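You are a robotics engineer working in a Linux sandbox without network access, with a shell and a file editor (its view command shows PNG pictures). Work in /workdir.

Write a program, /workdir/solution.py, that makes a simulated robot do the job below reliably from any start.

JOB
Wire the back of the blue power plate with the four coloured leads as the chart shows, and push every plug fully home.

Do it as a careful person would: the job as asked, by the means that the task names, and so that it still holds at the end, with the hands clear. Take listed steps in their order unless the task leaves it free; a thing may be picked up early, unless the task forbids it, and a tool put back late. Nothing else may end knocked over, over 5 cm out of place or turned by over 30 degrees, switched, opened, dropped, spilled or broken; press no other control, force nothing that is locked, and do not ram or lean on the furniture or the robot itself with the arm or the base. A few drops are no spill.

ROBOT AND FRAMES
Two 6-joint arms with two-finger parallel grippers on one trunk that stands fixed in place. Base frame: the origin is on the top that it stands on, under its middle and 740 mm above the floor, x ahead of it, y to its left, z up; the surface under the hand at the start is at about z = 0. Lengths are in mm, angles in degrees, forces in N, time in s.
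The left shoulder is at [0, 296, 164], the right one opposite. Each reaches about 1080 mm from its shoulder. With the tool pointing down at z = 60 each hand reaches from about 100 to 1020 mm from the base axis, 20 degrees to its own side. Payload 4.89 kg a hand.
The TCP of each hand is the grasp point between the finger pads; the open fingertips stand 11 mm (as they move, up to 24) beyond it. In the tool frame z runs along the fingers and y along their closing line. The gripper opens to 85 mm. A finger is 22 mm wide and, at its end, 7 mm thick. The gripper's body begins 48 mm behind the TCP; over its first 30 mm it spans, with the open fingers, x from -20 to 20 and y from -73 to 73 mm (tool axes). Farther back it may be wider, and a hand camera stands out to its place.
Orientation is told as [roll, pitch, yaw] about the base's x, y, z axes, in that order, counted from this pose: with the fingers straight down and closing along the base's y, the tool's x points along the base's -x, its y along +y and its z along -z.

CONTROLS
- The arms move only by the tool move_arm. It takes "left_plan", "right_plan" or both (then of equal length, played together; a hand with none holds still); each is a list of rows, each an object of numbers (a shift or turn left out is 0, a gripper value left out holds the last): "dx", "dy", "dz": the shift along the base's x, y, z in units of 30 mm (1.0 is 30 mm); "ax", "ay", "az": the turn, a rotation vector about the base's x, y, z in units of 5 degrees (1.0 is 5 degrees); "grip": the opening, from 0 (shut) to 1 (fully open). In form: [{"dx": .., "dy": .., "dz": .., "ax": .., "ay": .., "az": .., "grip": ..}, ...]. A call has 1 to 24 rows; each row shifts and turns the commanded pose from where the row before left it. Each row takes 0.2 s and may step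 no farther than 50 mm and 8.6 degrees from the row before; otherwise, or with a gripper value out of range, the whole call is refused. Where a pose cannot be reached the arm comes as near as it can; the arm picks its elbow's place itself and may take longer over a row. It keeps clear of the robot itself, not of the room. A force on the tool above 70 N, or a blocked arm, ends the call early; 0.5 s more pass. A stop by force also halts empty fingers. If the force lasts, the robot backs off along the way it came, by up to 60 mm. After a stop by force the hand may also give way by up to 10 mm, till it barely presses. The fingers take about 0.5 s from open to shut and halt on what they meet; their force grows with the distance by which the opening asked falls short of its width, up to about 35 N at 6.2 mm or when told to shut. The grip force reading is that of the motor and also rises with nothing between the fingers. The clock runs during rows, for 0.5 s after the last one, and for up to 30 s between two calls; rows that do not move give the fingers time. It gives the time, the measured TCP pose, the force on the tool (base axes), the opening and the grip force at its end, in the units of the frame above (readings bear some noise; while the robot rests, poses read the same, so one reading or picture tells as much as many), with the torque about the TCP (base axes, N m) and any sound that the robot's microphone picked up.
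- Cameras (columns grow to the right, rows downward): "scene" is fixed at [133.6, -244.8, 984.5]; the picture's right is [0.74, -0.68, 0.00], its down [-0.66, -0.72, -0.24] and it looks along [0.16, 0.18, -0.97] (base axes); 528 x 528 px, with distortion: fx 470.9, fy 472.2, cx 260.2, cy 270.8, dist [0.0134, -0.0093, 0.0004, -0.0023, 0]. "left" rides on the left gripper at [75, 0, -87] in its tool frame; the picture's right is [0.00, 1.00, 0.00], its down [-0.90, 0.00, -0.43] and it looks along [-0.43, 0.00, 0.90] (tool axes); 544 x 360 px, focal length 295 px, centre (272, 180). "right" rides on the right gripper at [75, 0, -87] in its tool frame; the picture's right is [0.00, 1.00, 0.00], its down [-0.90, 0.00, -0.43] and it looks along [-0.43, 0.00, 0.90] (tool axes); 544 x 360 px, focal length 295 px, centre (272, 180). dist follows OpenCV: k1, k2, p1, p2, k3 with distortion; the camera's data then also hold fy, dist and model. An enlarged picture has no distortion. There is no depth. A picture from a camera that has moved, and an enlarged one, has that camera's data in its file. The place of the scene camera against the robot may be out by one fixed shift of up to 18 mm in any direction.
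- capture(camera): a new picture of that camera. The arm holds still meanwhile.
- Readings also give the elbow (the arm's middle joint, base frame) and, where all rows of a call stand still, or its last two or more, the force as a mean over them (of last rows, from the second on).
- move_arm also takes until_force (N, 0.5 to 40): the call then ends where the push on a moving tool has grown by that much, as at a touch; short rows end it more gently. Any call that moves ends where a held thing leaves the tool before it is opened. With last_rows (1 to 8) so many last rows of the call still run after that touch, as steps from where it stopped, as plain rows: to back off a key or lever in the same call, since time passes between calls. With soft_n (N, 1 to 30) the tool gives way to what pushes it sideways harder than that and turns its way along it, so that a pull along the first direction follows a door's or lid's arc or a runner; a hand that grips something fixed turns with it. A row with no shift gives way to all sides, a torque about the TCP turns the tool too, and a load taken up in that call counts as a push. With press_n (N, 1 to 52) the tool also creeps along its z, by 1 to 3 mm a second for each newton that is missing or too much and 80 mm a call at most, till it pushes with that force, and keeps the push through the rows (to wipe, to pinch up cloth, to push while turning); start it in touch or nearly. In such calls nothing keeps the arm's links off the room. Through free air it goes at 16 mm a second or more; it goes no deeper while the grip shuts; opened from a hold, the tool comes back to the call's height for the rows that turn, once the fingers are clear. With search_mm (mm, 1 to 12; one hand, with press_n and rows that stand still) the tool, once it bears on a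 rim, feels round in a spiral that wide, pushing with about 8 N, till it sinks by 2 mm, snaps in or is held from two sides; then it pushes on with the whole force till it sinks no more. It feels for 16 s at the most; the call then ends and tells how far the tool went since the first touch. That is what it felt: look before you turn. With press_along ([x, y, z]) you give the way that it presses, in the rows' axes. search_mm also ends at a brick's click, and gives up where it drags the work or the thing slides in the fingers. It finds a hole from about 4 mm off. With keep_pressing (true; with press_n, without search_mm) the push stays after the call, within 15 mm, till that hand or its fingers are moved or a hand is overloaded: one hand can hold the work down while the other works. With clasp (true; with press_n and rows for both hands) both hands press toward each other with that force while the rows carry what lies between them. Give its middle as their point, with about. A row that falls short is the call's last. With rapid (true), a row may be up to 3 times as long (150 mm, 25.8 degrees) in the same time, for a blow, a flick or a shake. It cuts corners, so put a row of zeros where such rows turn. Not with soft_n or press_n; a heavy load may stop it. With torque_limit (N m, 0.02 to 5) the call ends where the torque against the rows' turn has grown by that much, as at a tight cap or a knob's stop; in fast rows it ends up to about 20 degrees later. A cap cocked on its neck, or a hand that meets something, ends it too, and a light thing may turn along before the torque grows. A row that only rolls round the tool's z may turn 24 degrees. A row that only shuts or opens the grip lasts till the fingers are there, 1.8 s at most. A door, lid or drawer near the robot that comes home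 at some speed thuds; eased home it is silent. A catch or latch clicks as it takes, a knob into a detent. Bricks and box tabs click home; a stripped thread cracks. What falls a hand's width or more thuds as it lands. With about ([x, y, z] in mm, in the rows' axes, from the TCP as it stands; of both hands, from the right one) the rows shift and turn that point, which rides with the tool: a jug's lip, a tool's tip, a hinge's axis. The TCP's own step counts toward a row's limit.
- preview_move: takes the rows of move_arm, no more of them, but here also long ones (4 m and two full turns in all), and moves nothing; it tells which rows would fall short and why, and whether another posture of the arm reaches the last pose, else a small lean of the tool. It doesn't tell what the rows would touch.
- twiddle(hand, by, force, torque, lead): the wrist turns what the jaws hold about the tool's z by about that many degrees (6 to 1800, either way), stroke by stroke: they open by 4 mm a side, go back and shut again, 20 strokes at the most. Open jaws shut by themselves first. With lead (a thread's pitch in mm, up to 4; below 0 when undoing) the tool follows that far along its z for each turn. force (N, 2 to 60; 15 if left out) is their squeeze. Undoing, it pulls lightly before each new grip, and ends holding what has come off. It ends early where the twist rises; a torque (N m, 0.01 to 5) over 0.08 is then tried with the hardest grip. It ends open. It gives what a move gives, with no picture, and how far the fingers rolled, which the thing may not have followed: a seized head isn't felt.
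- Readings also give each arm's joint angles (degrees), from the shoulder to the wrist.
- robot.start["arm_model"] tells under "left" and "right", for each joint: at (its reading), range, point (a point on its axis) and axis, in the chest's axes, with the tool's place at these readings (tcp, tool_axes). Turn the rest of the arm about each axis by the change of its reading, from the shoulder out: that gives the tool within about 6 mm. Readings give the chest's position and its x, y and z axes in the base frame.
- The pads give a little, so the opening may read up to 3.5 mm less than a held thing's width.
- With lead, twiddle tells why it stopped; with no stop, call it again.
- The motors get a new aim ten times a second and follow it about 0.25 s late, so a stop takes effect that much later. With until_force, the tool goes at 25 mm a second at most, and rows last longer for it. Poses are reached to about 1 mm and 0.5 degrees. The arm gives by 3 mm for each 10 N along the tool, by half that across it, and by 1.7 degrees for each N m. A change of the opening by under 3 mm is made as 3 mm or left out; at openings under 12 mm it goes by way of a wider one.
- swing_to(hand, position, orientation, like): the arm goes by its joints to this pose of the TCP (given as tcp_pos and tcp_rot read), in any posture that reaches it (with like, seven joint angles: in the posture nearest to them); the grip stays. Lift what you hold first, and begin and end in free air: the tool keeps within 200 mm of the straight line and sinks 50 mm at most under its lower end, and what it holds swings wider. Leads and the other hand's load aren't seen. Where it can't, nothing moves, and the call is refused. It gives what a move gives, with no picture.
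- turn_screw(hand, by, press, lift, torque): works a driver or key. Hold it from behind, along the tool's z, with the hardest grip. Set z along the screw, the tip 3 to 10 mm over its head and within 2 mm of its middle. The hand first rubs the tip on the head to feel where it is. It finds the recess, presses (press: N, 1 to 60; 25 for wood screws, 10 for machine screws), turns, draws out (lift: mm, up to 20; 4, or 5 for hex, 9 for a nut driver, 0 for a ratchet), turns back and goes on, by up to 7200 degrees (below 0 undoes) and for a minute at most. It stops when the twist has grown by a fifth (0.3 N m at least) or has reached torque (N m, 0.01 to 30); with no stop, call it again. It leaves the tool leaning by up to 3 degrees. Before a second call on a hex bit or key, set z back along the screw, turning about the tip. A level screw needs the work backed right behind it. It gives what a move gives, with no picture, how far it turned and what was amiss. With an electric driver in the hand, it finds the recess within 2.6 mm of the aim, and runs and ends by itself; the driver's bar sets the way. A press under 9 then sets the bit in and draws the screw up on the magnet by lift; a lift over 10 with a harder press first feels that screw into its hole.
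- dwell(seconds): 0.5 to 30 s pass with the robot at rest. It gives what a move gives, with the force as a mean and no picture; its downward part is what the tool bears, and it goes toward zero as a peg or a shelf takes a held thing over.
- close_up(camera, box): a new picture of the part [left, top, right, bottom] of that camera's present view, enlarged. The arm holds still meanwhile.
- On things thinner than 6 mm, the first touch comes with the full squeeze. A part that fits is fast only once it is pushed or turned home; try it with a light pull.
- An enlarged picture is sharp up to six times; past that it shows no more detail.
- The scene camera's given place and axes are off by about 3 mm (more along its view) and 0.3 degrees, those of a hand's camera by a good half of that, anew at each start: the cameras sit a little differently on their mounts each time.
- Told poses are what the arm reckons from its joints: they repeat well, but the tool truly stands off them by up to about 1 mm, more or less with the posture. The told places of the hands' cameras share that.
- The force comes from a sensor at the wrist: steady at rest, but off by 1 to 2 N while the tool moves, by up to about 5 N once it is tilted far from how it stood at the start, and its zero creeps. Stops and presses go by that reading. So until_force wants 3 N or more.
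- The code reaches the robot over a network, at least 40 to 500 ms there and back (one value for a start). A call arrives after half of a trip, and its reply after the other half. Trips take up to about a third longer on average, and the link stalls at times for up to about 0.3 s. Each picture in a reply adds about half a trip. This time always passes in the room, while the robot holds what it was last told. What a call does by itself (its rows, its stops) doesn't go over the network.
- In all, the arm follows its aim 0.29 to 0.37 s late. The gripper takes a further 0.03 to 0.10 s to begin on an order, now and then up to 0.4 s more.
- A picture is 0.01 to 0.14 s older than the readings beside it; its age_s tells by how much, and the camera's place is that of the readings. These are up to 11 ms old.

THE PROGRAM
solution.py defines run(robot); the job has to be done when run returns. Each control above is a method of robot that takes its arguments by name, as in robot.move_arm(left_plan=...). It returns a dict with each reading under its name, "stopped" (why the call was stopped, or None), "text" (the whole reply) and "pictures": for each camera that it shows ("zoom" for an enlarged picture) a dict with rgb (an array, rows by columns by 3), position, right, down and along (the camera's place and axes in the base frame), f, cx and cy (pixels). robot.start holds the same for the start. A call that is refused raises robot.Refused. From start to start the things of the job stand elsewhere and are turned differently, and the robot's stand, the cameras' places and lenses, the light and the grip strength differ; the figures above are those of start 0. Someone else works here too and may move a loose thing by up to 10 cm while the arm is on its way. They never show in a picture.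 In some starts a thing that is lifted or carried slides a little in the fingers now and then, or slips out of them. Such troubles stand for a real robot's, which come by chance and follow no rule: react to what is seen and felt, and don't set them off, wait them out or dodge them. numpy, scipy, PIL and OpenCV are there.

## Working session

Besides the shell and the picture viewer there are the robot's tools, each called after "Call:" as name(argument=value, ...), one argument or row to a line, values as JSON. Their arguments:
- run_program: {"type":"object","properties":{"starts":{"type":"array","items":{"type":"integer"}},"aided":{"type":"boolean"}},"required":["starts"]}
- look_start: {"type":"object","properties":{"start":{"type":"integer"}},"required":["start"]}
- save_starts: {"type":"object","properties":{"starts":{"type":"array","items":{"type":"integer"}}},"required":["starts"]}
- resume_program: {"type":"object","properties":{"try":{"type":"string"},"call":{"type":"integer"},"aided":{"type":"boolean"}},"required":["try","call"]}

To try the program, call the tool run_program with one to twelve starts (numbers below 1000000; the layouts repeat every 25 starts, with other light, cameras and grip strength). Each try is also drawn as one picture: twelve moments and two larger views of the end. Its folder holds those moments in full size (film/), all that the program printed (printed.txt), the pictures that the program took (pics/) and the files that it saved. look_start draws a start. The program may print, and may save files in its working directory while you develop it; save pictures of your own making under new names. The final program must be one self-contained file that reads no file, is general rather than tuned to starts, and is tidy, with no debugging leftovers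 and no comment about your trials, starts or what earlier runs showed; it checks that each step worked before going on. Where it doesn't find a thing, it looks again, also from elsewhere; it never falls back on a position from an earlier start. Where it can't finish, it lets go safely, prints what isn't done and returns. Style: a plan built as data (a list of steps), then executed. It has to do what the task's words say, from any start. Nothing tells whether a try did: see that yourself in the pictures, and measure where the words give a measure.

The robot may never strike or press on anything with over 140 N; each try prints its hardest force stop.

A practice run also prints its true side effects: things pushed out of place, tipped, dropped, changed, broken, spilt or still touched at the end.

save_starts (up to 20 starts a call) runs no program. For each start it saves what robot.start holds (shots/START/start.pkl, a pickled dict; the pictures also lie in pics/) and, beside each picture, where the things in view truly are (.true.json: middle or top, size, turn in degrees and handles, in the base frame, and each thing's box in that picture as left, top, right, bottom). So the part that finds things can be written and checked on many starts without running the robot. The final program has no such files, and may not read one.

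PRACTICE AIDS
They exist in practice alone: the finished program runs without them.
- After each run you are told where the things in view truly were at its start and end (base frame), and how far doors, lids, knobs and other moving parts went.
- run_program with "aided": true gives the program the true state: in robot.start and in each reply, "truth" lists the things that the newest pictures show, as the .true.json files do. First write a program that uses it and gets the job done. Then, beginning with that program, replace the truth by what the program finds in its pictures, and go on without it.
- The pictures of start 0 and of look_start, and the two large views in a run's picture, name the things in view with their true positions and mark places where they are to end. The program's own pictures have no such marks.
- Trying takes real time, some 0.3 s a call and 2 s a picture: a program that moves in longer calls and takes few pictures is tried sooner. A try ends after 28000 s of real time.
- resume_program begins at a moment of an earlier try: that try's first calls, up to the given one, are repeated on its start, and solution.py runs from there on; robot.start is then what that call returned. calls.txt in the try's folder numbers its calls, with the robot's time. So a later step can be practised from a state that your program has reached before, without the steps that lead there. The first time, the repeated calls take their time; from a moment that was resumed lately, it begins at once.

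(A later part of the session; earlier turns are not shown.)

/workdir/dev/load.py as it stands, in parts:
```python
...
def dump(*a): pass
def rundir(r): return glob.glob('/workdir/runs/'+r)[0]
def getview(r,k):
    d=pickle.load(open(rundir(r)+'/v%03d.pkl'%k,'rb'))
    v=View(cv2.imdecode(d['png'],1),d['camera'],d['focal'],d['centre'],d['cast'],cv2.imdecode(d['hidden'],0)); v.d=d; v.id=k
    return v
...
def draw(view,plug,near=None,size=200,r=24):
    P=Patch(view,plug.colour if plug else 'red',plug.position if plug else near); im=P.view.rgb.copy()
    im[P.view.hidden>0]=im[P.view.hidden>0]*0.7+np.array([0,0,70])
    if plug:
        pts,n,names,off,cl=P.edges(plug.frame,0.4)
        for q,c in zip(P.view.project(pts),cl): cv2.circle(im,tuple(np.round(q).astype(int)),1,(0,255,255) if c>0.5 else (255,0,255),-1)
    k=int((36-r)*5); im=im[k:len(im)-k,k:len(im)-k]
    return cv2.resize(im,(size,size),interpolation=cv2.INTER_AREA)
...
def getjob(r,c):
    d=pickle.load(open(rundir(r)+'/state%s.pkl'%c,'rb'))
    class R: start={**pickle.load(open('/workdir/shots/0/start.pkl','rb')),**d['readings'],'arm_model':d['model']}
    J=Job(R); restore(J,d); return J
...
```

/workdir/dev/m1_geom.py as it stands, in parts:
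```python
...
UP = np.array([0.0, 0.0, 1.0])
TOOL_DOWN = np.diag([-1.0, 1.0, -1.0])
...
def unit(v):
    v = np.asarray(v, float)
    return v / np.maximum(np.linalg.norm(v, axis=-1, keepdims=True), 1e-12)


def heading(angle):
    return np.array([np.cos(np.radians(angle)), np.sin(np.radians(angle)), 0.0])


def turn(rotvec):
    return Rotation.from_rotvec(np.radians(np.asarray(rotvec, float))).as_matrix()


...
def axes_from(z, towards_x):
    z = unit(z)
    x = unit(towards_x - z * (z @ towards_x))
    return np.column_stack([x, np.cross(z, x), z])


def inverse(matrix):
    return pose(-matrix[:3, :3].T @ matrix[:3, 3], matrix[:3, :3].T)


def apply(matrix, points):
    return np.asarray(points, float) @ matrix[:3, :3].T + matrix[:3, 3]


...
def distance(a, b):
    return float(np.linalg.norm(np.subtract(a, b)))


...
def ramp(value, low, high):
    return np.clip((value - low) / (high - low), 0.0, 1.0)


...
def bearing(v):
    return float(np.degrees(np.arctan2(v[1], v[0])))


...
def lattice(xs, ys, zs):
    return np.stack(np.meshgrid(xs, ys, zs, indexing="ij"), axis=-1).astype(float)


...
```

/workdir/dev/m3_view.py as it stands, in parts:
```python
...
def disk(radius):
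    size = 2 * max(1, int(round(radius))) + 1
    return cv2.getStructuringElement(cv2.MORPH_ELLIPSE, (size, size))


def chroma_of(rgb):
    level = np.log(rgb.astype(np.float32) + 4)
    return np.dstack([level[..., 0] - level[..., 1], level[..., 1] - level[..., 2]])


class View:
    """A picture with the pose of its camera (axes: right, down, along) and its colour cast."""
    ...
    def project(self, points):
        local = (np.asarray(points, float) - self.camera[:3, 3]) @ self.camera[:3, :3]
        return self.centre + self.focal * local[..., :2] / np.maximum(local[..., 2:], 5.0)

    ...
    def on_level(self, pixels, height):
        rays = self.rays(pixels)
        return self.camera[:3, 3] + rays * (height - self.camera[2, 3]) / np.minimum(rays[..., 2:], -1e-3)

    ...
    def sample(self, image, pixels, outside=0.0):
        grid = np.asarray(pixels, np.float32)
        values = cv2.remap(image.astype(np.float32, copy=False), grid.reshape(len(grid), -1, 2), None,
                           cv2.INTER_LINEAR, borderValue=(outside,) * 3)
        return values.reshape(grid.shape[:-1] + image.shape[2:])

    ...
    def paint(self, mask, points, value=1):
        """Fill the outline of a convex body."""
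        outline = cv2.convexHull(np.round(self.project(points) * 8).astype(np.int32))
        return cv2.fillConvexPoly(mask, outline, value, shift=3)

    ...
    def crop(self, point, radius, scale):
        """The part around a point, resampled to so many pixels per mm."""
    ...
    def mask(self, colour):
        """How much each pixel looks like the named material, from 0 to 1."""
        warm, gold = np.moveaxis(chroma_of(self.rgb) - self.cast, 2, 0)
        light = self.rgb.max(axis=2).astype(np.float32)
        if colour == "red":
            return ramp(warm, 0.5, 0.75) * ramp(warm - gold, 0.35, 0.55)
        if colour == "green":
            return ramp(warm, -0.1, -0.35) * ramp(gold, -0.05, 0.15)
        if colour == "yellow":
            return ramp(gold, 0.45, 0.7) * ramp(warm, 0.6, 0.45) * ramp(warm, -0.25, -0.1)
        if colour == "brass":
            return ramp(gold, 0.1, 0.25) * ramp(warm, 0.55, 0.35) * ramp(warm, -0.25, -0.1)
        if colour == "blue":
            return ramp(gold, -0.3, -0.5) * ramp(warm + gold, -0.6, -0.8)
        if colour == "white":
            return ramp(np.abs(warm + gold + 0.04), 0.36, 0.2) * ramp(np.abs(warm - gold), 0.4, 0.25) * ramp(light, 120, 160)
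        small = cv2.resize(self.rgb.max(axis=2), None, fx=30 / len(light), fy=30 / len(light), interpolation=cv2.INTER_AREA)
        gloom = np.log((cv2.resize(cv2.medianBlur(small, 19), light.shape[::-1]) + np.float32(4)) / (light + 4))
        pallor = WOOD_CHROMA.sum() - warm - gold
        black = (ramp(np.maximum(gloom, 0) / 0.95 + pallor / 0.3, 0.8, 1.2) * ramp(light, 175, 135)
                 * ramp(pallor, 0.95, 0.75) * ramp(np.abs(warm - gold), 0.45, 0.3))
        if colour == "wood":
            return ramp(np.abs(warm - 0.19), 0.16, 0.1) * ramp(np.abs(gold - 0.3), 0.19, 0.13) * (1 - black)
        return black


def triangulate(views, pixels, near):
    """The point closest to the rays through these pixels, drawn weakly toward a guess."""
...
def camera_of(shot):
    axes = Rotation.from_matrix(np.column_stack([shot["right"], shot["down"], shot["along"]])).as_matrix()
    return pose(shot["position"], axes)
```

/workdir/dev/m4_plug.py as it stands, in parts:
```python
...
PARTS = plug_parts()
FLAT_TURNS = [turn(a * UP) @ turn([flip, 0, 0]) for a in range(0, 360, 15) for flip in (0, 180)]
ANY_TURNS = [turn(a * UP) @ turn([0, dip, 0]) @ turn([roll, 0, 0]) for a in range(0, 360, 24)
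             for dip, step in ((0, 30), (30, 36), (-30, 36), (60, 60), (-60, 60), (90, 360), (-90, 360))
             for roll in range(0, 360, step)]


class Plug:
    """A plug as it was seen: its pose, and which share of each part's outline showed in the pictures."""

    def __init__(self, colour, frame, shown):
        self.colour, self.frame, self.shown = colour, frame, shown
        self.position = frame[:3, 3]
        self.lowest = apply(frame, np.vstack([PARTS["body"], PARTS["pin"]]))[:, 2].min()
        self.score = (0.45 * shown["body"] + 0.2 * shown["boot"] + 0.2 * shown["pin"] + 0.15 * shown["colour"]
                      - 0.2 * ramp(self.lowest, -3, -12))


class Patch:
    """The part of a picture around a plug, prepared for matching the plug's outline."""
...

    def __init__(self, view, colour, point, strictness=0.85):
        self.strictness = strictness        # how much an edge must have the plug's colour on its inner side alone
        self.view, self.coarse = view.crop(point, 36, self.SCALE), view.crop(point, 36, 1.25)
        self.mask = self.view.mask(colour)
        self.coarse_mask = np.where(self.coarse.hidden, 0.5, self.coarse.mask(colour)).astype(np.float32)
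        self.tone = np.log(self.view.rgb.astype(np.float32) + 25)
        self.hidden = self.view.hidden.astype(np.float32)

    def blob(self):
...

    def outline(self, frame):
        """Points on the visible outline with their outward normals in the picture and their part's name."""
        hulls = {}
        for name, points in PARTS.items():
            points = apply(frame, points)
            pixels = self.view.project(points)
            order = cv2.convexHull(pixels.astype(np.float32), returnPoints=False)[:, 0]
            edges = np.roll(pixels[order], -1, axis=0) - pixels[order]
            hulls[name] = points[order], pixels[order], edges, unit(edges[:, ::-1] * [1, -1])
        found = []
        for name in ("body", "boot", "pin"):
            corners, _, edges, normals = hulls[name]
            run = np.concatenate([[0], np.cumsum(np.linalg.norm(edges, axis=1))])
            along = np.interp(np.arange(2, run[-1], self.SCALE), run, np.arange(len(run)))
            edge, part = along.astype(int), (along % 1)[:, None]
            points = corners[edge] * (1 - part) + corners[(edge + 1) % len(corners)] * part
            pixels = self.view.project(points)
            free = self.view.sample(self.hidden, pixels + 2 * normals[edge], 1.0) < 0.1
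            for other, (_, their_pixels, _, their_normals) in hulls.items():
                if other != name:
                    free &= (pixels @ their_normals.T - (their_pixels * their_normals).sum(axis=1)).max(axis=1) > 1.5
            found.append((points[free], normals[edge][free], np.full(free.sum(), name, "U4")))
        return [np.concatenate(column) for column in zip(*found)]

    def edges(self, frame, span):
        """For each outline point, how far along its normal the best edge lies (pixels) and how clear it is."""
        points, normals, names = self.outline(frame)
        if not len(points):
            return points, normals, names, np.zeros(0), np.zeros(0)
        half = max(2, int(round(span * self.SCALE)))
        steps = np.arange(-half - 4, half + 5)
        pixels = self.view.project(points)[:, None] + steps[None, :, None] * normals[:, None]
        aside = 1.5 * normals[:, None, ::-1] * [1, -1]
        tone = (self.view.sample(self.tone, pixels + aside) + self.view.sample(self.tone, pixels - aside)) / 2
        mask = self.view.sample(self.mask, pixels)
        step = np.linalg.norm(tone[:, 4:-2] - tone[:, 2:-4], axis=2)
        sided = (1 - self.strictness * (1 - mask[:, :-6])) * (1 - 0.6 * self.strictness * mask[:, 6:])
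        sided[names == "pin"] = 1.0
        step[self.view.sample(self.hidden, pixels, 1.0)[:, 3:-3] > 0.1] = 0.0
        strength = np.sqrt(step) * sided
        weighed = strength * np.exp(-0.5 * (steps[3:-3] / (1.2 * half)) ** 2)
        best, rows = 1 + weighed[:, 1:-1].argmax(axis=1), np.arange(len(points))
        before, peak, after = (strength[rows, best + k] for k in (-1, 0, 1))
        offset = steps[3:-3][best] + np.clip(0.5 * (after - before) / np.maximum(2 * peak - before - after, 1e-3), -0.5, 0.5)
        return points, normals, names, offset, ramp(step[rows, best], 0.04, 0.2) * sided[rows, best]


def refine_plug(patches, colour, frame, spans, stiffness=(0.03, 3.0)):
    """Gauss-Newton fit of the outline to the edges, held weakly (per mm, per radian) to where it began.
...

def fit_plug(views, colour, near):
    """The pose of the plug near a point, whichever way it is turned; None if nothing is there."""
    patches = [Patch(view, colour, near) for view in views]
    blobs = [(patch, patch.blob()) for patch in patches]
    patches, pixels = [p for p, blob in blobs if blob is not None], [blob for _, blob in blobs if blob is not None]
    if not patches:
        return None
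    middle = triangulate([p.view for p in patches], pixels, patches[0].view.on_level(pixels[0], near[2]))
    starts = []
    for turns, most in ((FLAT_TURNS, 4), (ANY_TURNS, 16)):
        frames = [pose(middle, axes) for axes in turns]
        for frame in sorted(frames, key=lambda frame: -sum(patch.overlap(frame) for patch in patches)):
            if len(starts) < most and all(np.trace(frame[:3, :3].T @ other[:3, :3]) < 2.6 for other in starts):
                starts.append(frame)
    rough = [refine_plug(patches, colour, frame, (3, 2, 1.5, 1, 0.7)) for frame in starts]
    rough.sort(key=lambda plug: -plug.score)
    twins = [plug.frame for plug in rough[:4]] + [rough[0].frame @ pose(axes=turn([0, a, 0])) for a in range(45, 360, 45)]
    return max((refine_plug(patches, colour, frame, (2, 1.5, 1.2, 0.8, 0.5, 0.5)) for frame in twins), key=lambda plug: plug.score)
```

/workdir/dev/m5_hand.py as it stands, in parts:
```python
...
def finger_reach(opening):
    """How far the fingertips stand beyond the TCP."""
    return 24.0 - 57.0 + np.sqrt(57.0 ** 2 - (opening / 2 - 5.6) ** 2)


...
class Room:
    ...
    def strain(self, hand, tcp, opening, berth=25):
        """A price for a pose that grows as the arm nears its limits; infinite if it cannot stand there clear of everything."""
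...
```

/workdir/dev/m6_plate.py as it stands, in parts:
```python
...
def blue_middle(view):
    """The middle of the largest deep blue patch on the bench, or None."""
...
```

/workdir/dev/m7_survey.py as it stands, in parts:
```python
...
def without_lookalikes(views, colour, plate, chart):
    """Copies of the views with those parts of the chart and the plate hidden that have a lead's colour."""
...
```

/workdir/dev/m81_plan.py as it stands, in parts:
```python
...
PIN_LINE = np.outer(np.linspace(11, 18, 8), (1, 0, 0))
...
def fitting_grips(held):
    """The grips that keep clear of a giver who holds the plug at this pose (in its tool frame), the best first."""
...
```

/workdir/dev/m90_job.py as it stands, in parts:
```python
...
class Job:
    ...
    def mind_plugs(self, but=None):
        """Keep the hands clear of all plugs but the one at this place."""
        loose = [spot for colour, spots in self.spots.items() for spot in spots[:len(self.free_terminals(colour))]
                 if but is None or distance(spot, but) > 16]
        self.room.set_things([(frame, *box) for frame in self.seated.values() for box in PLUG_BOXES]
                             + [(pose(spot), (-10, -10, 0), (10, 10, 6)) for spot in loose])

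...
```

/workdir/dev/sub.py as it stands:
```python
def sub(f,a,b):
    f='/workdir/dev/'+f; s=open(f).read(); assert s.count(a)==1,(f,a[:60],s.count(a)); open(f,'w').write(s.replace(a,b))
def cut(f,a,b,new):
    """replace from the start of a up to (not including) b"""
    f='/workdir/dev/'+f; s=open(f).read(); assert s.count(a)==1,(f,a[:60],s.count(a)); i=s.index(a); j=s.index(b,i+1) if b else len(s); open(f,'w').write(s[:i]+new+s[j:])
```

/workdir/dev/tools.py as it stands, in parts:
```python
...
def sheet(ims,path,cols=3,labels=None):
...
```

View /workdir/v/a.png

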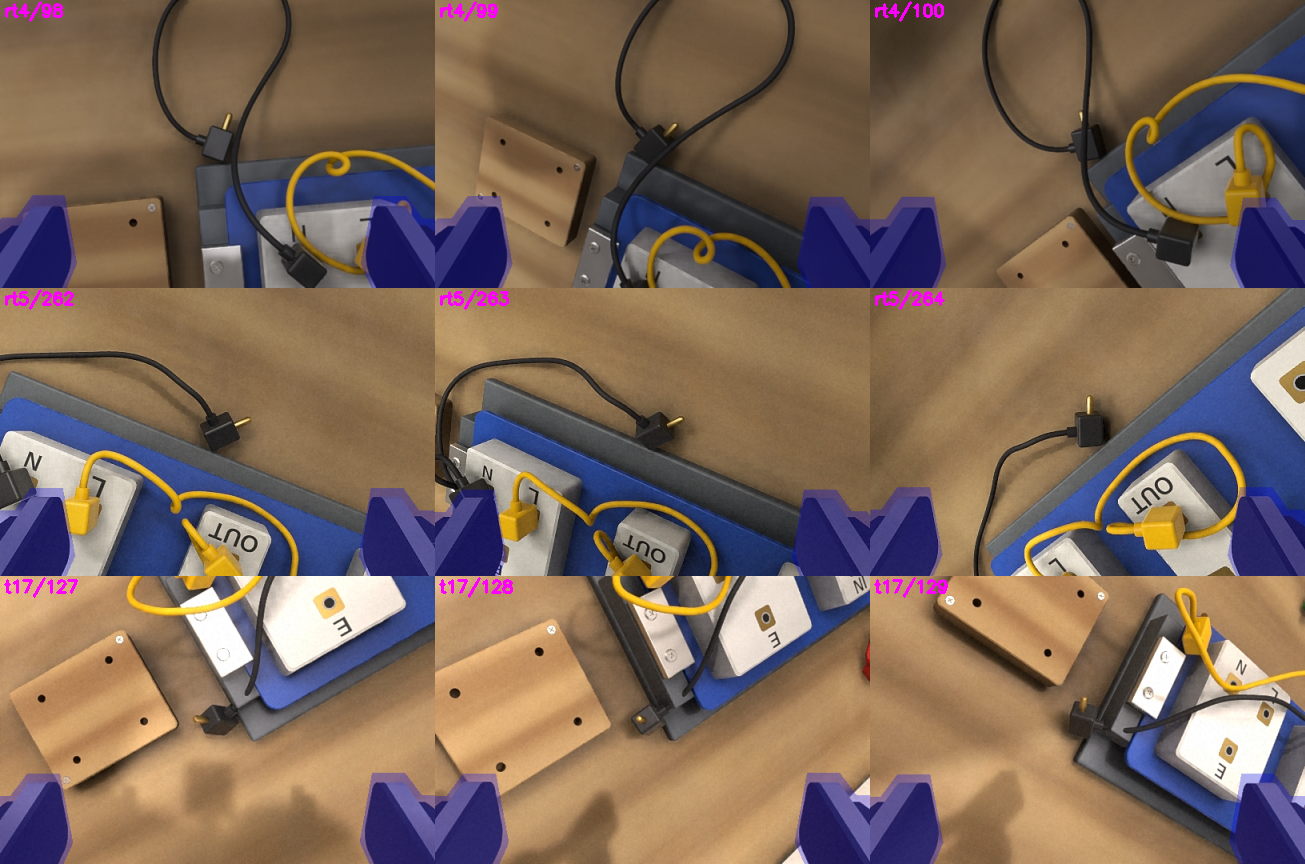

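```bash
cd /workdir/dev; cat > t9.py <<'E'
from load import *
import multiprocessing as mp, os
# refit all recorded close looks; t9.py NAME [GLOB] : results in /tmp/fit_NAME.pkl
def cases(pattern):
    for d in sorted(glob.glob('/workdir/runs/'+pattern)):
        if os.path.exists(d+'/plugs.pkl') and os.path.exists(d+'/bench.pkl'):
            for title,ids,colour,frame,sh in pickle.load(open(d+'/plugs.pkl','rb')):
                if title=='examine' and colour: yield d.split('/')[-1],ids,colour,frame,sh
def spot_of(V): return triangulate(V,[np.array(v.hidden.shape[::-1])/2 for v in V],V[0].on_level(np.array(V[0].hidden.shape[::-1])/2,10))
def one(c):
    r,ids,colour,frame,sh=c; V=[getview(r,k) for k in ids]; plate,chart,_=pickle.load(open(rundir(r)+'/bench.pkl','rb'))
    t=time.time(); s=spot_of(V); p=fit_plug(V,colour,s,without_lookalikes(V,colour,plate,chart))
    return r,ids,colour,(frame,sh),p and (p.frame,p.shown),s,time.time()-t
if __name__=='__main__':
    cv2.setNumThreads(1)
    C=list(cases(sys.argv[2] if len(sys.argv)>2 else '01[357]*')); print(len(C))
    with mp.Pool(2) as P: R=P.map(one,C,1)
    pickle.dump(R,open('/tmp/fit_%s.pkl'%sys.argv[1],'wb')); print('time',np.mean([x[-1] for x in R]))
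    for r,ids,colour,a,b,s,t in R:
        a=Plug(colour,*a); b=b and Plug(colour,*b)
        if b is None:
            if a.score>.5: print(r,ids[0],colour,'%.2f'%a.score,None)
        elif abs(a.score-b.score)>.05 and max(a.score,b.score)>.5: print(r[1:3]+r[9:],ids[0],colour,'%.2f>%.2f'%(a.score,b.score),'d%d,%d'%(distance(a.position,s),distance(b.position,s)),end=' | ')
E
cat > e.py <<'E'
from sub import *
cut('m4_plug.py','''    def __init__(self, view, colour, point, strictness=0.85):''','''    def outline(self, frame):''','''    def __init__(self, view, colour, point, strictness=0.85):
        self.strictness = strictness        # how much an edge must have the plug's colour on its inner side alone
        self.view = view.crop(point, 36, self.SCALE)
        self.mask = self.view.mask(colour)
        self.tone = np.log(self.view.rgb.astype(np.float32) + 25)
        self.hidden = self.view.hidden.astype(np.float32)

''')
cut('m4_plug.py','def fit_plug(',None,'''def guess_plug(views, colour, near):
    """For the likeliest two places near a point, poses whose silhouettes cover much of a plug's colour."""
    views = [view.crop(near, 36, 1.25) for view in views]
    masks = [np.where(view.hidden, 0.4, view.mask(colour)).astype(np.float32) for view in views]

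    def overlap(frame):
        total = 0.0
        for view, mask in zip(views, masks):
            shape = view.paint(np.zeros_like(view.hidden), apply(frame, np.vstack([PARTS["boot"], PARTS["cord"]])), 2)
            total += (view.paint(shape, apply(frame, PARTS["body"])) * (mask - 0.5)).sum()
        return total

    places = near + lattice(range(-16, 17), range(-16, 17), range(-24, 25, 2)).reshape(33, -1, 3)
    blobs = [cv2.GaussianBlur(mask, (0, 0), 5) - 0.6 * cv2.GaussianBlur(mask, (0, 0), 12) for mask in masks]
    fill = np.mean([view.sample(blob, view.project(places)) for view, blob in zip(views, blobs)], axis=0) * (places[..., 2] > 4)
    for _ in range(2):
        if fill.max() > 0.25:
            middle, starts = places.reshape(-1, 3)[fill.argmax()], []
            fill *= np.linalg.norm((places - middle) * (1, 1, 0.5), axis=2) > 11
            for turns, most in ((FLAT_TURNS, 4), (ANY_TURNS, 16)):
                for frame in sorted((pose(middle, axes) for axes in turns), key=overlap, reverse=True):
                    if len(starts) < most and all(np.trace(frame[:3, :3].T @ other[:3, :3]) < 2.6 for other in starts):
                        starts.append(frame)
            yield starts


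def fit_plug(views, colour, near, plain_views):
    """The pose of the plug near a point, whichever way it is turned; None if nothing is there."""
    fits = []
    for starts in guess_plug(plain_views, colour, near):
        patches = [Patch(view, colour, starts[0][:3, 3]) for view in views]
        rough = sorted((refine_plug(patches, colour, frame, (3, 2, 1.5, 1, 0.7)) for frame in starts), key=lambda plug: -plug.score)
        twins = [plug.frame for plug in rough[:4]] + [rough[0].frame @ pose(axes=turn([0, a, 0])) for a in range(45, 360, 45)]
        fits += [refine_plug(patches, colour, frame, (2, 1.5, 1.2, 0.8, 0.5, 0.5)) for frame in twins]
    return max(fits, key=lambda plug: plug.score, default=None)
''')
E
python3 e.py; export OMP_NUM_THREADS=1 OPENBLAS_NUM_THREADS=1; time python3 t9.py a
```

```text
192
time 0.9597888613740603
015_start12 120 black 0.61 None
1517 127 black 0.35>0.60 d17,6 | 1517 133 black 0.33>0.57 d10,24 | 1517 148 black 0.38>0.62 d17,6 | 1517 198 red 0.79>0.73 d11,11 | 154 24 yellow 0.81>0.62 d2,2 | 155 24 yellow 0.35>0.83 d18,21 | 155 49 yellow 0.52>0.80 d2,0 | 155 59 yellow 0.82>0.58 d7,7 | 170 27 yellow 0.87>0.82 d1,1 | 170 43 yellow 0.87>0.72 d2,1 | 170 110 black 0.88>0.82 d3,2 | 174 24 yellow 0.72>0.45 d3,3 | 174 98 black 0.38>0.75 d19,1 | 174 104 black 0.65>0.52 d18,24 | 174 116 black 0.38>0.75 d20,0 | 174 137 red 0.67>0.74 d2,2 | 174 173 red 0.50>0.62 d10,4 | 174 176 red 0.50>0.64 d6,15 | 175 27 yellow 0.48>0.84 d16,21 | 175 30 yellow 0.46>0.83 d10,4 | 175 179 black 0.40>0.65 d16,6 | 175 198 black 0.32>0.74 d20,2 | 175 201 black 0.58>0.74 d1,1 | 175 207 black 0.59>0.51 d9,15 | 175 223 black 0.31>0.83 d26,1 | 175 262 black 0.35>0.71 d16,1 | 175 265 black 0.38>0.52 d4,26 | 175 280 red 0.70>0.62 d6,6 | 175 283 red 0.72>0.65 d5,3 | 
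real	1m34.468s
user	3m4.765s
sys	0m1.156s
```

```bash
cd /workdir/dev; cat > t10.py <<'E'
from load import *
# t10.py NAME run:view ... : draw refits
R=pickle.load(open('/tmp/fit_%s.pkl'%sys.argv[1],'rb')); ims=[];labs=[]
for a in sys.argv[2:]:
    q,k=a.split(':')
    for r,ids,colour,o,b,s,t in R:
        if r[1:3]+r[9:]==q and ids[0]==int(k):
            for i in ids:
                v=getview(r,i); ims.append(draw(v,Plug(colour,*b),size=200,r=26)); labs.append('%s/%d'%(q,i))
            P=Patch(getview(r,ids[0]),colour,b[0][:3,3]); ims.append(cv2.resize(np.dstack([P.mask[50:-50,50:-50]*255]*3).astype(np.uint8),(200,200))); labs.append('%.2f'%Plug(colour,*b).score)
sheet(ims,'../v/a.png',8 if len(ims)>4 else 4,labs)
E
python3 t10.py a 154:24 174:24 155:59 170:43 1517:133 175:280
```

```text
(no output)
```

View /workdir/v/a.png

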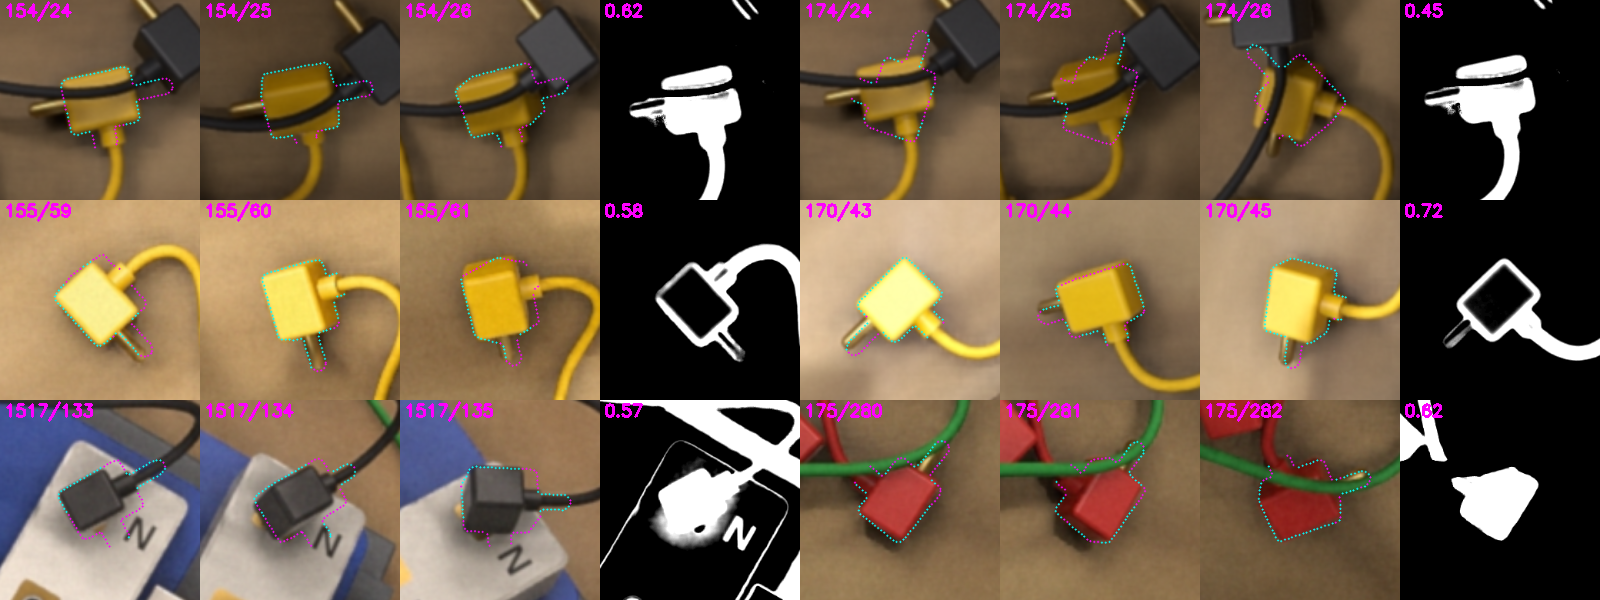

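```bash
cd /workdir/dev; cat > q.py <<'E'
from load import *
for r,k in (('015_start5',59),('017_start0',43),('017_start0',45),('015_start17',127)):
    v=getview(r,k); h,w=v.hidden.shape; print(r,k,v.cast,v.rgb[h//2,w//2],v.rgb[h//2-5,w//2+5],v.rgb[h//2-60,w//2], np.percentile(v.rgb.reshape(-1,3),95,axis=0))
# brightest wood anywhere
import os
best=[]
for d in glob.glob('/workdir/runs/01[357]*'):
    for f in sorted(glob.glob(d+'/v0[1-6]*.pkl')):
        v=getview(d.split('/')[-1],int(f[-7:-4])); m=(v.rgb[...,0]>248)
        if m.mean()>.03:
            c=chroma_of(v.rgb)[m]; best.append((np.percentile(c[:,1]-c[:,0],60),d[-11:],f[-7:-4],np.median(v.rgb[m],0),v.cast,m.mean().round(2)))
best.sort(key=lambda x:-x[0])
for b in best[:6]: print(b)
E
python3 q.py; grep -n '"brass"' m*.py
```

```text
015_start5 59 [0.04 0.07] [255 242 129] [255 245 139] [207 169 121] [248. 226. 159.]
017_start0 43 [-0.   -0.05] [254 255 170] [255 255 171] [216 187 155] [246. 207. 168.]
017_start0 45 [-0.   -0.05] [254 235 105] [255 239 106] [190 165 130] [231. 200. 159.]
015_start17 127 [0.08 0.06] [79 73 71] [37 34 34] [157 142 129] [254. 251. 238.]
(np.float32(0.84617084), '/015_start5', '052', array([254., 213., 127.]), array([0.04, 0.07], dtype=float32), np.float64(0.03))
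(np.float32(0.6583433), '/017_start5', '027', array([254., 227., 103.]), array([0.04, 0.07], dtype=float32), np.float64(0.03))
(np.float32(0.4908247), '/015_start5', '059', array([253., 241., 225.]), array([0.04, 0.07], dtype=float32), np.float64(0.05))
(np.float32(0.13656914), '/017_start0', '043', array([255., 228., 170.]), array([-0.  , -0.05], dtype=float32), np.float64(0.05))
(np.float32(0.12152767), '/013_start0', '014', array([254., 228., 181.]), array([0., 0.], dtype=float32), np.float64(0.06))
(np.float32(0.1112771), '/017_start0', '016', array([254., 229., 181.]), array([-0.  , -0.05], dtype=float32), np.float64(0.06))
m3_view.py:84:        if colour == "brass":
```

```bash
cd /workdir/dev; cat > e.py <<'E'
from sub import *
sub('m3_view.py','''            return ramp(gold, 0.45, 0.7) * ramp(warm, 0.6, 0.45) * ramp(warm, -0.25, -0.1)
''','''            glare = ramp(self.rgb[..., 1].astype(np.float32), 228, 250)
            return ramp(gold + 0.25 * glare, 0.45, 0.7) * ramp(warm, 0.6, 0.45) * ramp(warm, -0.25, -0.1)
''')
sub('m3_view.py','''            return ramp(gold, 0.1, 0.25) * ramp(warm, 0.55, 0.35) * ramp(warm, -0.25, -0.1)''','''            return ramp(gold, 0.05, 0.2) * ramp(warm, 0.7, 0.45) * ramp(warm, -0.3, -0.1)''')
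sub('m4_plug.py','''        self.mask = self.view.mask(colour)
''','''        self.mask, self.brass = self.view.mask(colour), cv2.dilate(self.view.mask("brass"), disk(2))
''')
sub('m4_plug.py','''        sided[names == "pin"] = 1.0
''','''        brass = self.view.sample(self.brass, pixels[:, :-6] - 5 * normals[:, None])
        sided = np.where((names == "pin")[:, None], 1 - self.strictness * (1 - brass), sided)
''')
sub('m4_plug.py','''    masks = [np.where(view.hidden, 0.4, view.mask(colour)).astype(np.float32) for view in views]
''','''    masks = [np.where(view.hidden, 0.4, view.mask(colour)).astype(np.float32) for view in views]
    masks = [0.2 * mask + 0.8 * cv2.morphologyEx(mask, cv2.MORPH_CLOSE, disk(3)) for mask in masks]
''')
sub('m4_plug.py','''        twins = [plug.frame for plug in rough[:4]] + [rough[0].frame @ pose(axes=turn([0, a, 0])) for a in range(45, 360, 45)]
        fits += [refine_plug(patches, colour, frame, (2, 1.5, 1.2, 0.8, 0.5, 0.5)) for frame in twins]
''','''        frames = [plug.frame for plug in rough[:4]]
        for changes in (LOOKALIKE_TURNS, NUDGES, ()):
            fits.append(max((refine_plug(patches, colour, frame, (2, 1.5, 1.2, 0.8, 0.5, 0.5)) for frame in frames),
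                            key=lambda plug: plug.score))
            frames = [fits[-1].frame @ change for change in changes]
''')
sub('m4_plug.py','''             for roll in range(0, 360, step)]
''','''             for roll in range(0, 360, step)]
LOOKALIKE_TURNS = [pose(axes=turn(rotvec)) for rotvec in [(0, a, 0) for a in range(45, 360, 45)]
                   + [(a, 0, 0) for a in (90, 180, 270)] + [180 * heading(45)]]
NUDGES = [pose(2 * step, turn(8 * np.roll(step, 1))) for step in np.vstack([np.eye(3), -np.eye(3)])]
''')
E
python3 e.py; export OMP_NUM_THREADS=1 OPENBLAS_NUM_THREADS=1; time python3 t9.py a
```

```text
192
time 1.4965945792694886
150 27 yellow 0.80>0.86 d2,2 | 150 55 black 0.28>0.71 d46,1 | 151 41 yellow 0.75>0.82 d0,0 | 1512 73 yellow 0.78>0.84 d3,2 | 015_start12 120 black 0.61 None
1517 127 black 0.35>0.61 d17,6 | 1517 133 black 0.33>0.53 d10,25 | 1517 148 black 0.38>0.62 d17,6 | 1517 198 red 0.79>0.73 d11,11 | 1517 227 green 0.57>0.50 d3,1 | 155 24 yellow 0.35>0.83 d18,21 | 155 49 yellow 0.52>0.80 d2,0 | 170 91 black 0.32>0.66 d49,3 | 170 110 black 0.88>0.82 d3,2 | 174 98 black 0.38>0.69 d19,1 | 174 101 black 0.45>0.51 d18,16 | 174 104 black 0.65>0.49 d18,15 | 174 116 black 0.38>0.74 d20,0 | 174 137 red 0.67>0.74 d2,2 | 174 176 red 0.50>0.64 d6,15 | 175 27 yellow 0.48>0.84 d16,21 | 175 30 yellow 0.46>0.83 d10,4 | 175 179 black 0.40>0.65 d16,6 | 175 198 black 0.32>0.74 d20,2 | 175 201 black 0.58>0.73 d1,1 | 175 207 black 0.59>0.74 d9,16 | 175 223 black 0.31>0.83 d26,1 | 175 262 black 0.35>0.73 d16,1 | 175 265 black 0.38>0.56 d4,28 | 175 283 red 0.72>0.79 d5,5 | 
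real	2m25.965s
user	4m40.930s
sys	0m1.397s
```

```bash
cd /workdir/dev; python3 t10.py a 150:55 170:91 1517:127 1517:198 1517:227 174:176 175:179 175:207 175:265 175:280; python3 - <<'E'
import pickle,numpy as np
from load import *
R=pickle.load(open('/tmp/fit_a.pkl','rb'))
print([(r[1:3]+r[9:],ids[0],c,round(Plug(c,*b).score,2)) for r,ids,c,a,b,s,t in R if b and .45<Plug(c,*b).score<.66])
E
```

```text
[('1517', 127, 'black', np.float64(0.61)), ('1517', 133, 'black', np.float64(0.53)), ('1517', 148, 'black', np.float64(0.62)), ('1517', 227, 'green', np.float64(0.5)), ('1517', 246, 'green', np.float64(0.53)), ('1517', 261, 'green', np.float64(0.5)), ('1517', 276, 'green', np.float64(0.52)), ('170', 91, 'black', np.float64(0.66)), ('170', 158, 'red', np.float64(0.65)), ('171', 111, 'red', np.float64(0.65)), ('174', 101, 'black', np.float64(0.51)), ('174', 104, 'black', np.float64(0.49)), ('174', 173, 'red', np.float64(0.51)), ('174', 176, 'red', np.float64(0.64)), ('175', 179, 'black', np.float64(0.65)), ('175', 265, 'black', np.float64(0.56))]
```

View /workdir/v/a.png

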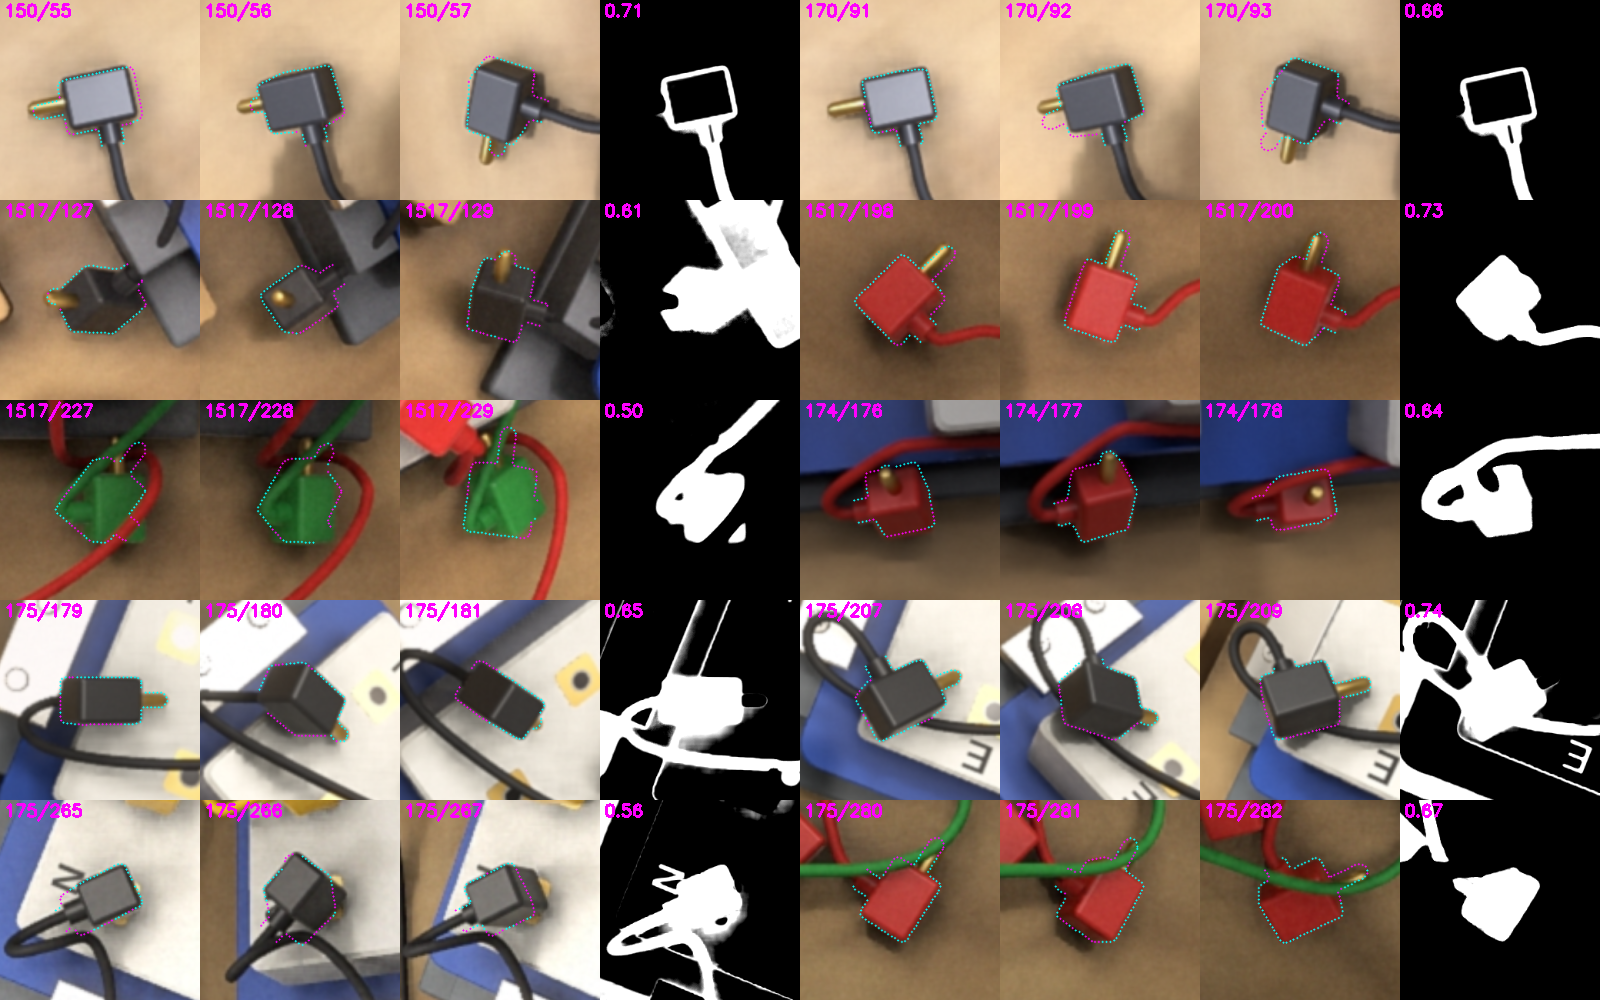

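```bash
cd /workdir/dev; cat > e.py <<'E'
from sub import *
sub('m3_view.py','''0.8, 1.2) * ramp(light, 175, 135)
''','''0.8, 1.2) * ramp(light - 60 * ramp(pallor, 0.46, 0.53), 175, 135)
''')
sub('m4_plug.py','''NUDGES = [pose(2 * step, turn(8 * np.roll(step, 1))) for step in np.vstack([np.eye(3), -np.eye(3)])]
''','''NUDGES = [[pose(size * step[:3], turn(4 * size * step[3:])) for step in np.random.default_rng(k).normal(size=(12, 6))]
          for k, size in enumerate((2.5, 1.5, 0.8))]
''')
sub('m4_plug.py','(LOOKALIKE_TURNS, NUDGES, ())','(NUDGES[0], LOOKALIKE_TURNS, *NUDGES[1:], ())')
sub('m4_plug.py','''        frames = [plug.frame for plug in rough[:4]]
''','''        frames, found = [plug.frame for plug in rough[:4]], []
''')
cut('m4_plug.py','''            fits.append(max(''','''    return max(fits''','''            found += [refine_plug(patches, colour, frame, (2, 1.5, 1.2, 0.8, 0.5, 0.5)) for frame in frames]
            best = max(found, key=lambda plug: plug.score)
            frames = [best.frame @ change for change in changes]
        fits.append(best)
''')
sub('t9.py','''    pickle.dump(R,open''','''    if os.path.exists('/tmp/fit_a.pkl') and sys.argv[1]!='a': R=[(*x[:3],y[4] or x[3],*x[4:]) for x,y in zip(R,pickle.load(open('/tmp/fit_a.pkl','rb')))]
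    pickle.dump(R,open''')
E
python3 e.py; export OMP_NUM_THREADS=1 OPENBLAS_NUM_THREADS=1; time python3 t9.py b
```

```text
192
time 2.319350592792034
150 55 black 0.71>0.85 d1,2 | 150 147 green 0.80>0.85 d1,1 | 1512 32 yellow 0.76>0.83 d1,1 | 1512 61 yellow 0.79>0.86 d1,0 | 1512 88 black 0.80>0.87 d4,4 | 015_start12 120 black 0.61 None
1517 27 yellow 0.81>0.87 d0,0 | 1517 133 black 0.53>0.44 d25,28 | 1517 198 red 0.73>0.84 d11,11 | 155 30 yellow 0.81>0.89 d2,2 | 155 59 yellow 0.80>0.85 d7,7 | 170 91 black 0.66>0.85 d3,2 | 170 110 black 0.82>0.91 d2,3 | 170 143 red 0.83>0.91 d1,1 | 170 176 green 0.77>0.82 d3,3 | 171 75 black 0.76>0.83 d2,2 | 171 111 red 0.65>0.71 d3,3 | 174 98 black 0.69>0.75 d1,0 | 174 104 black 0.49>0.62 d15,18 | 174 237 green 0.72>0.77 d1,1 | 174 253 green 0.67>0.75 d3,2 | 175 24 yellow 0.81>0.88 d0,0 | 175 63 yellow 0.84>0.90 d1,1 | 175 159 black 0.80>0.87 d2,2 | 175 262 black 0.73>0.79 d1,2 | 175 265 black 0.56>0.66 d28,28 | 175 306 red 0.85>0.90 d1,1 | 
real	3m45.162s
user	7m19.872s
sys	0m1.262s
```

```bash
cd /workdir/dev; cat > q.py <<'E'
from load import *
import load
def best(held):
    g=fitting_grips(held); return g[0].price if g else 9.9
for op in (26.,22.):
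  load.GRIP_OPENING=op
  for flip in (0,180):
    print('opening',op,'flip',flip)
    for roll in range(-180,180,30):
        row=[]
        for pitch in (-45,-30,-15,0,15,30,45):
            square=axes_from(np.array([1.,0,0]),-UP)[:,::-1]*[1,-1,1]; axes=square@turn([roll,0,0])@turn([0,pitch,0])
            r=[]
            for shift in (7.2,9):
                tip=PIN_LINE.mean(0)+axes@(shift,0,5); tcp=pose(tip-finger_reach(4)*axes[:,2],axes@turn(flip*UP)); held=inverse(tcp)
                r.append(best(held))
            row.append('%.1f'%min(r))
        print(roll,*row,'| x %.0f'%held[0,3], 'zdot(+45) %.1f'%axes[0,2])
t=time.time(); fitting_grips(pose((0,0,0))); print(time.time()-t)
E
python3 q.py | paste - - - - - - - - - - - - - | sed 's/| x [-0-9]* zdot(+45) [-0-9.]*//2g'
```

```text
opening 26.0 flip 0	-180 0.0 0.6 0.0 0.0 9.9 9.9 9.9 | x -19 zdot(+45) 0.7	-150 0.9 0.1 0.0 0.1 1.0 3.8 9.9 	-120 0.3 0.2 0.0 0.0 0.4 0.8 4.7 	-90 0.2 0.2 0.0 0.0 0.2 0.2 1.0 	-60 0.3 0.2 0.0 0.0 0.4 0.8 4.7 	-30 0.9 0.1 0.0 0.1 1.0 3.8 9.9 	0 0.0 0.6 0.0 0.0 9.9 9.9 9.9 	30 0.8 0.1 0.0 0.1 0.7 9.9 9.9 	60 0.5 0.2 0.0 0.0 0.2 2.2 9.9 	90 0.2 0.2 0.0 0.0 0.2 0.2 0.7 	120 0.5 0.2 0.0 0.0 0.2 2.2 9.9 	150 0.8 0.1 0.0 0.1 0.7 9.9 9.9 
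opening 26.0 flip 180	-180 0.0 0.6 0.0 0.0 9.9 9.9 9.9 | x 19 zdot(+45) 0.7	-150 0.9 0.1 0.0 0.1 1.0 3.8 9.9 	-120 0.3 0.2 0.0 0.0 0.4 1.6 4.7 	-90 0.2 0.2 0.0 0.0 0.2 0.7 2.3 	-60 0.3 0.2 0.0 0.0 0.4 1.6 4.7 	-30 0.9 0.1 0.0 0.1 1.0 3.8 9.9 	0 0.0 0.6 0.0 0.0 9.9 9.9 9.9 	30 0.8 0.1 0.0 0.1 0.7 9.9 9.9 	60 0.5 0.2 0.0 0.0 0.2 2.2 9.9 	90 0.2 0.2 0.0 0.0 0.2 0.7 9.9 	120 0.5 0.2 0.0 0.0 0.2 2.2 9.9 	150 0.8 0.1 0.0 0.1 0.7 9.9 9.9 
opening 22.0 flip 0	-180 0.0 0.6 0.0 0.0 2.1 9.9 9.9 | x -19 zdot(+45) 0.7	-150 0.9 0.1 0.0 0.0 0.7 3.2 9.9 	-120 0.3 0.2 0.0 0.0 0.2 1.3 3.2 	-90 0.2 0.2 0.0 0.0 0.2 0.2 1.0 	-60 0.3 0.2 0.0 0.0 0.2 1.3 3.2 	-30 0.9 0.1 0.0 0.0 0.7 3.2 9.9 	0 0.0 0.6 0.0 0.0 2.1 9.9 9.9 	30 0.8 0.1 0.0 0.0 0.7 9.9 9.9 	60 0.5 0.2 0.0 0.0 0.2 1.7 9.9 	90 0.2 0.2 0.0 0.0 0.2 0.2 0.7 	120 0.5 0.2 0.0 0.0 0.2 1.7 9.9 	150 0.8 0.1 0.0 0.0 0.7 9.9 9.9 
opening 22.0 flip 180	-180 0.0 0.6 0.0 0.0 9.9 9.9 9.9 | x 19 zdot(+45) 0.7	-150 0.9 0.1 0.0 0.0 0.7 3.2 9.9 	-120 0.3 0.2 0.0 0.0 0.2 1.3 4.7 	-90 0.2 0.2 0.0 0.0 0.2 0.7 2.3 	-60 0.3 0.2 0.0 0.0 0.2 1.3 4.7 	-30 0.9 0.1 0.0 0.0 0.7 3.2 9.9 	0 0.0 0.6 0.0 0.0 9.9 9.9 9.9 	30 0.8 0.1 0.0 0.0 0.7 9.9 9.9 	60 0.5 0.2 0.0 0.0 0.2 1.7 9.9 	90 0.2 0.2 0.0 0.0 0.2 0.7 9.9 	120 0.5 0.2 0.0 0.0 0.2 1.7 9.9 	150 0.8 0.1 0.0 0.0 0.7 9.9 9.9 
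0.4243474006652832												
```

```bash
cd /workdir/dev; cat > q.py <<'E'
from load import *
for s in range(25):
    st=pickle.load(open('/workdir/shots/%d/start.pkl'%s,'rb'))
    T=json.load(open(glob.glob('/workdir/shots/%d/pics/*scene.true.json'%s)[0]))
    T=T if isinstance(T,list) else T.get('things',T)
    if s==0: print([t for t in T if 'plate' in t['name']][0])
    p=[t for t in T if 'plate' in t['name']][0]
    print(s,[v for k,v in p.items() if k in('middle','top','turn')],end=' | ')
E
python3 q.py
```

```text
{'name': 'clamped power plate', 'centre': [371.0, -103.0, 25.0], 'size': [270.0, 124.0, 50.0], 'yaw': -87.0, 'tilt': 0, 'foot_top_z': [0.0, 50.0], 'box': [229, 203, 359, 329]}
0 [] | 1 [] | 2 [] | Traceback (most recent call last):
  File "/workdir/dev/q.py", line 7, in <module>
    p=[t for t in T if 'plate' in t['name']][0]
      ~~~~~~~~~~~~~~~~~~~~~~~~~~~~~~~~~~~~~~^^^
IndexError: list index out of range
```

```bash
cd /workdir/dev; cat > q.py <<'E'
from load import *
for s in range(25):
    T=[]
    for f in glob.glob('/workdir/shots/%d/pics/*.true.json'%s):
        t=json.load(open(f)); T+=t if isinstance(t,list) else t.get('things',t)
    p=[t for t in T if 'power plate' in t['name']]
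    print(s,*([int(x) for x in p[0]['centre'][:2]]+[int(p[0]['yaw'])] if p else ['?']),end=' | ')
E
python3 q.py
```

```text
0 371 -103 -87 | 1 349 3 -80 | 2 374 -183 -85 | 3 ? | 4 390 -91 -85 | 5 343 -85 -82 | 6 352 -97 -88 | 7 345 -67 -81 | 8 ? | 9 366 -108 -106 | 10 ? | 11 ? | 12 336 -100 -92 | 13 316 -118 -100 | 14 314 -103 -99 | 15 357 -152 -89 | 16 ? | 17 ? | 18 ? | 19 ? | 20 ? | 21 339 -194 -95 | 22 ? | 23 347 -118 -85 | 24 374 -146 -86 | 
```

```bash
cd /workdir/dev; cat > q.py <<'E'
from load import *
for s in (3,8,10,11,16,17,18,19,20,22):
    st=pickle.load(open('/workdir/shots/%d/start.pkl'%s,'rb')); shot=st['pictures']['scene']
    g=blue_middle(View(shot["rgb"], camera_of(shot), shot["f"], (shot["cx"], shot["cy"])))
    f=glob.glob('/workdir/runs/*_start%d/bench.pkl'%s); p=pickle.load(open(f[-1],'rb'))[0] if f else None
    print(s,g if g is None else g[:2],p if p is None else (p[:2,3].round(),round(bearing(p[:,0]))),end=' | ')
print()
for r in ('015_start17','013_start10'):
    J=getjob(r,sorted(int(re.findall(r'state(\d+)',f)[0]) for f in glob.glob(rundir(r)+'/state*.pkl'))[5]); J.mind_plugs()
    L=J.hands[0]; print(r,J.plate[:3,3])
    for v in (120,0,-120,-200):
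        row=[]
        for u in range(-250,251,50):
            p=apply(J.plate,(u,v,40 if abs(v)>70 or abs(u)>140 else 90)); out=unit((p-L.arm.base)*[1,1,0]); b=None
            for lean in (0,15,30,45):
                R=turn(-lean*np.cross(UP,out))
                if any(J.room.strain(L,pose(p,R@turn(y*UP)@TOOL_DOWN),22)<np.inf for y in range(0,360,45)): b=lean;break
            row.append(b)
        print(v,row)
E
python3 q.py
```

```text
3 [ 238. -112.] None | 8 [326. -64.] None | 10 [ 242. -460.] None | 11 [322. -84.] None | 16 [350. -48.] None | 17 [ 306. -540.] (array([ 337., -516.]), -90) | 18 [ 318. -100.] None | 19 [326. -24.] None | 20 [306.  16.] None | 22 [302. -60.] None | 
015_start17 [ 336.61 -515.67   -0.14]
120 [None, None, None, None, None, 30, None, None, None, None, None]
0 [None, None, None, None, None, None, None, None, None, None, None]
-120 [30, None, None, None, None, None, None, None, None, None, None]
-200 [30, None, None, None, None, None, None, None, None, None, None]Traceback (most recent call last):
  File "/workdir/dev/q.py", line 9, in <module>
    J=getjob(r,sorted(int(re.findall(r'state(\d+)',f)[0]) for f in glob.glob(rundir(r)+'/state*.pkl'))[5]); J.mind_plugs()
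               ~~~~~~~~~~~~~~~~~~~~~~~~~~~~~~~~~~~~~~~~~~~~~~~~~~~~~~~~~~~~~~~~~~~~~~~~~~~~~~~~~~~~~~~^^^
IndexError: list index out of range
```

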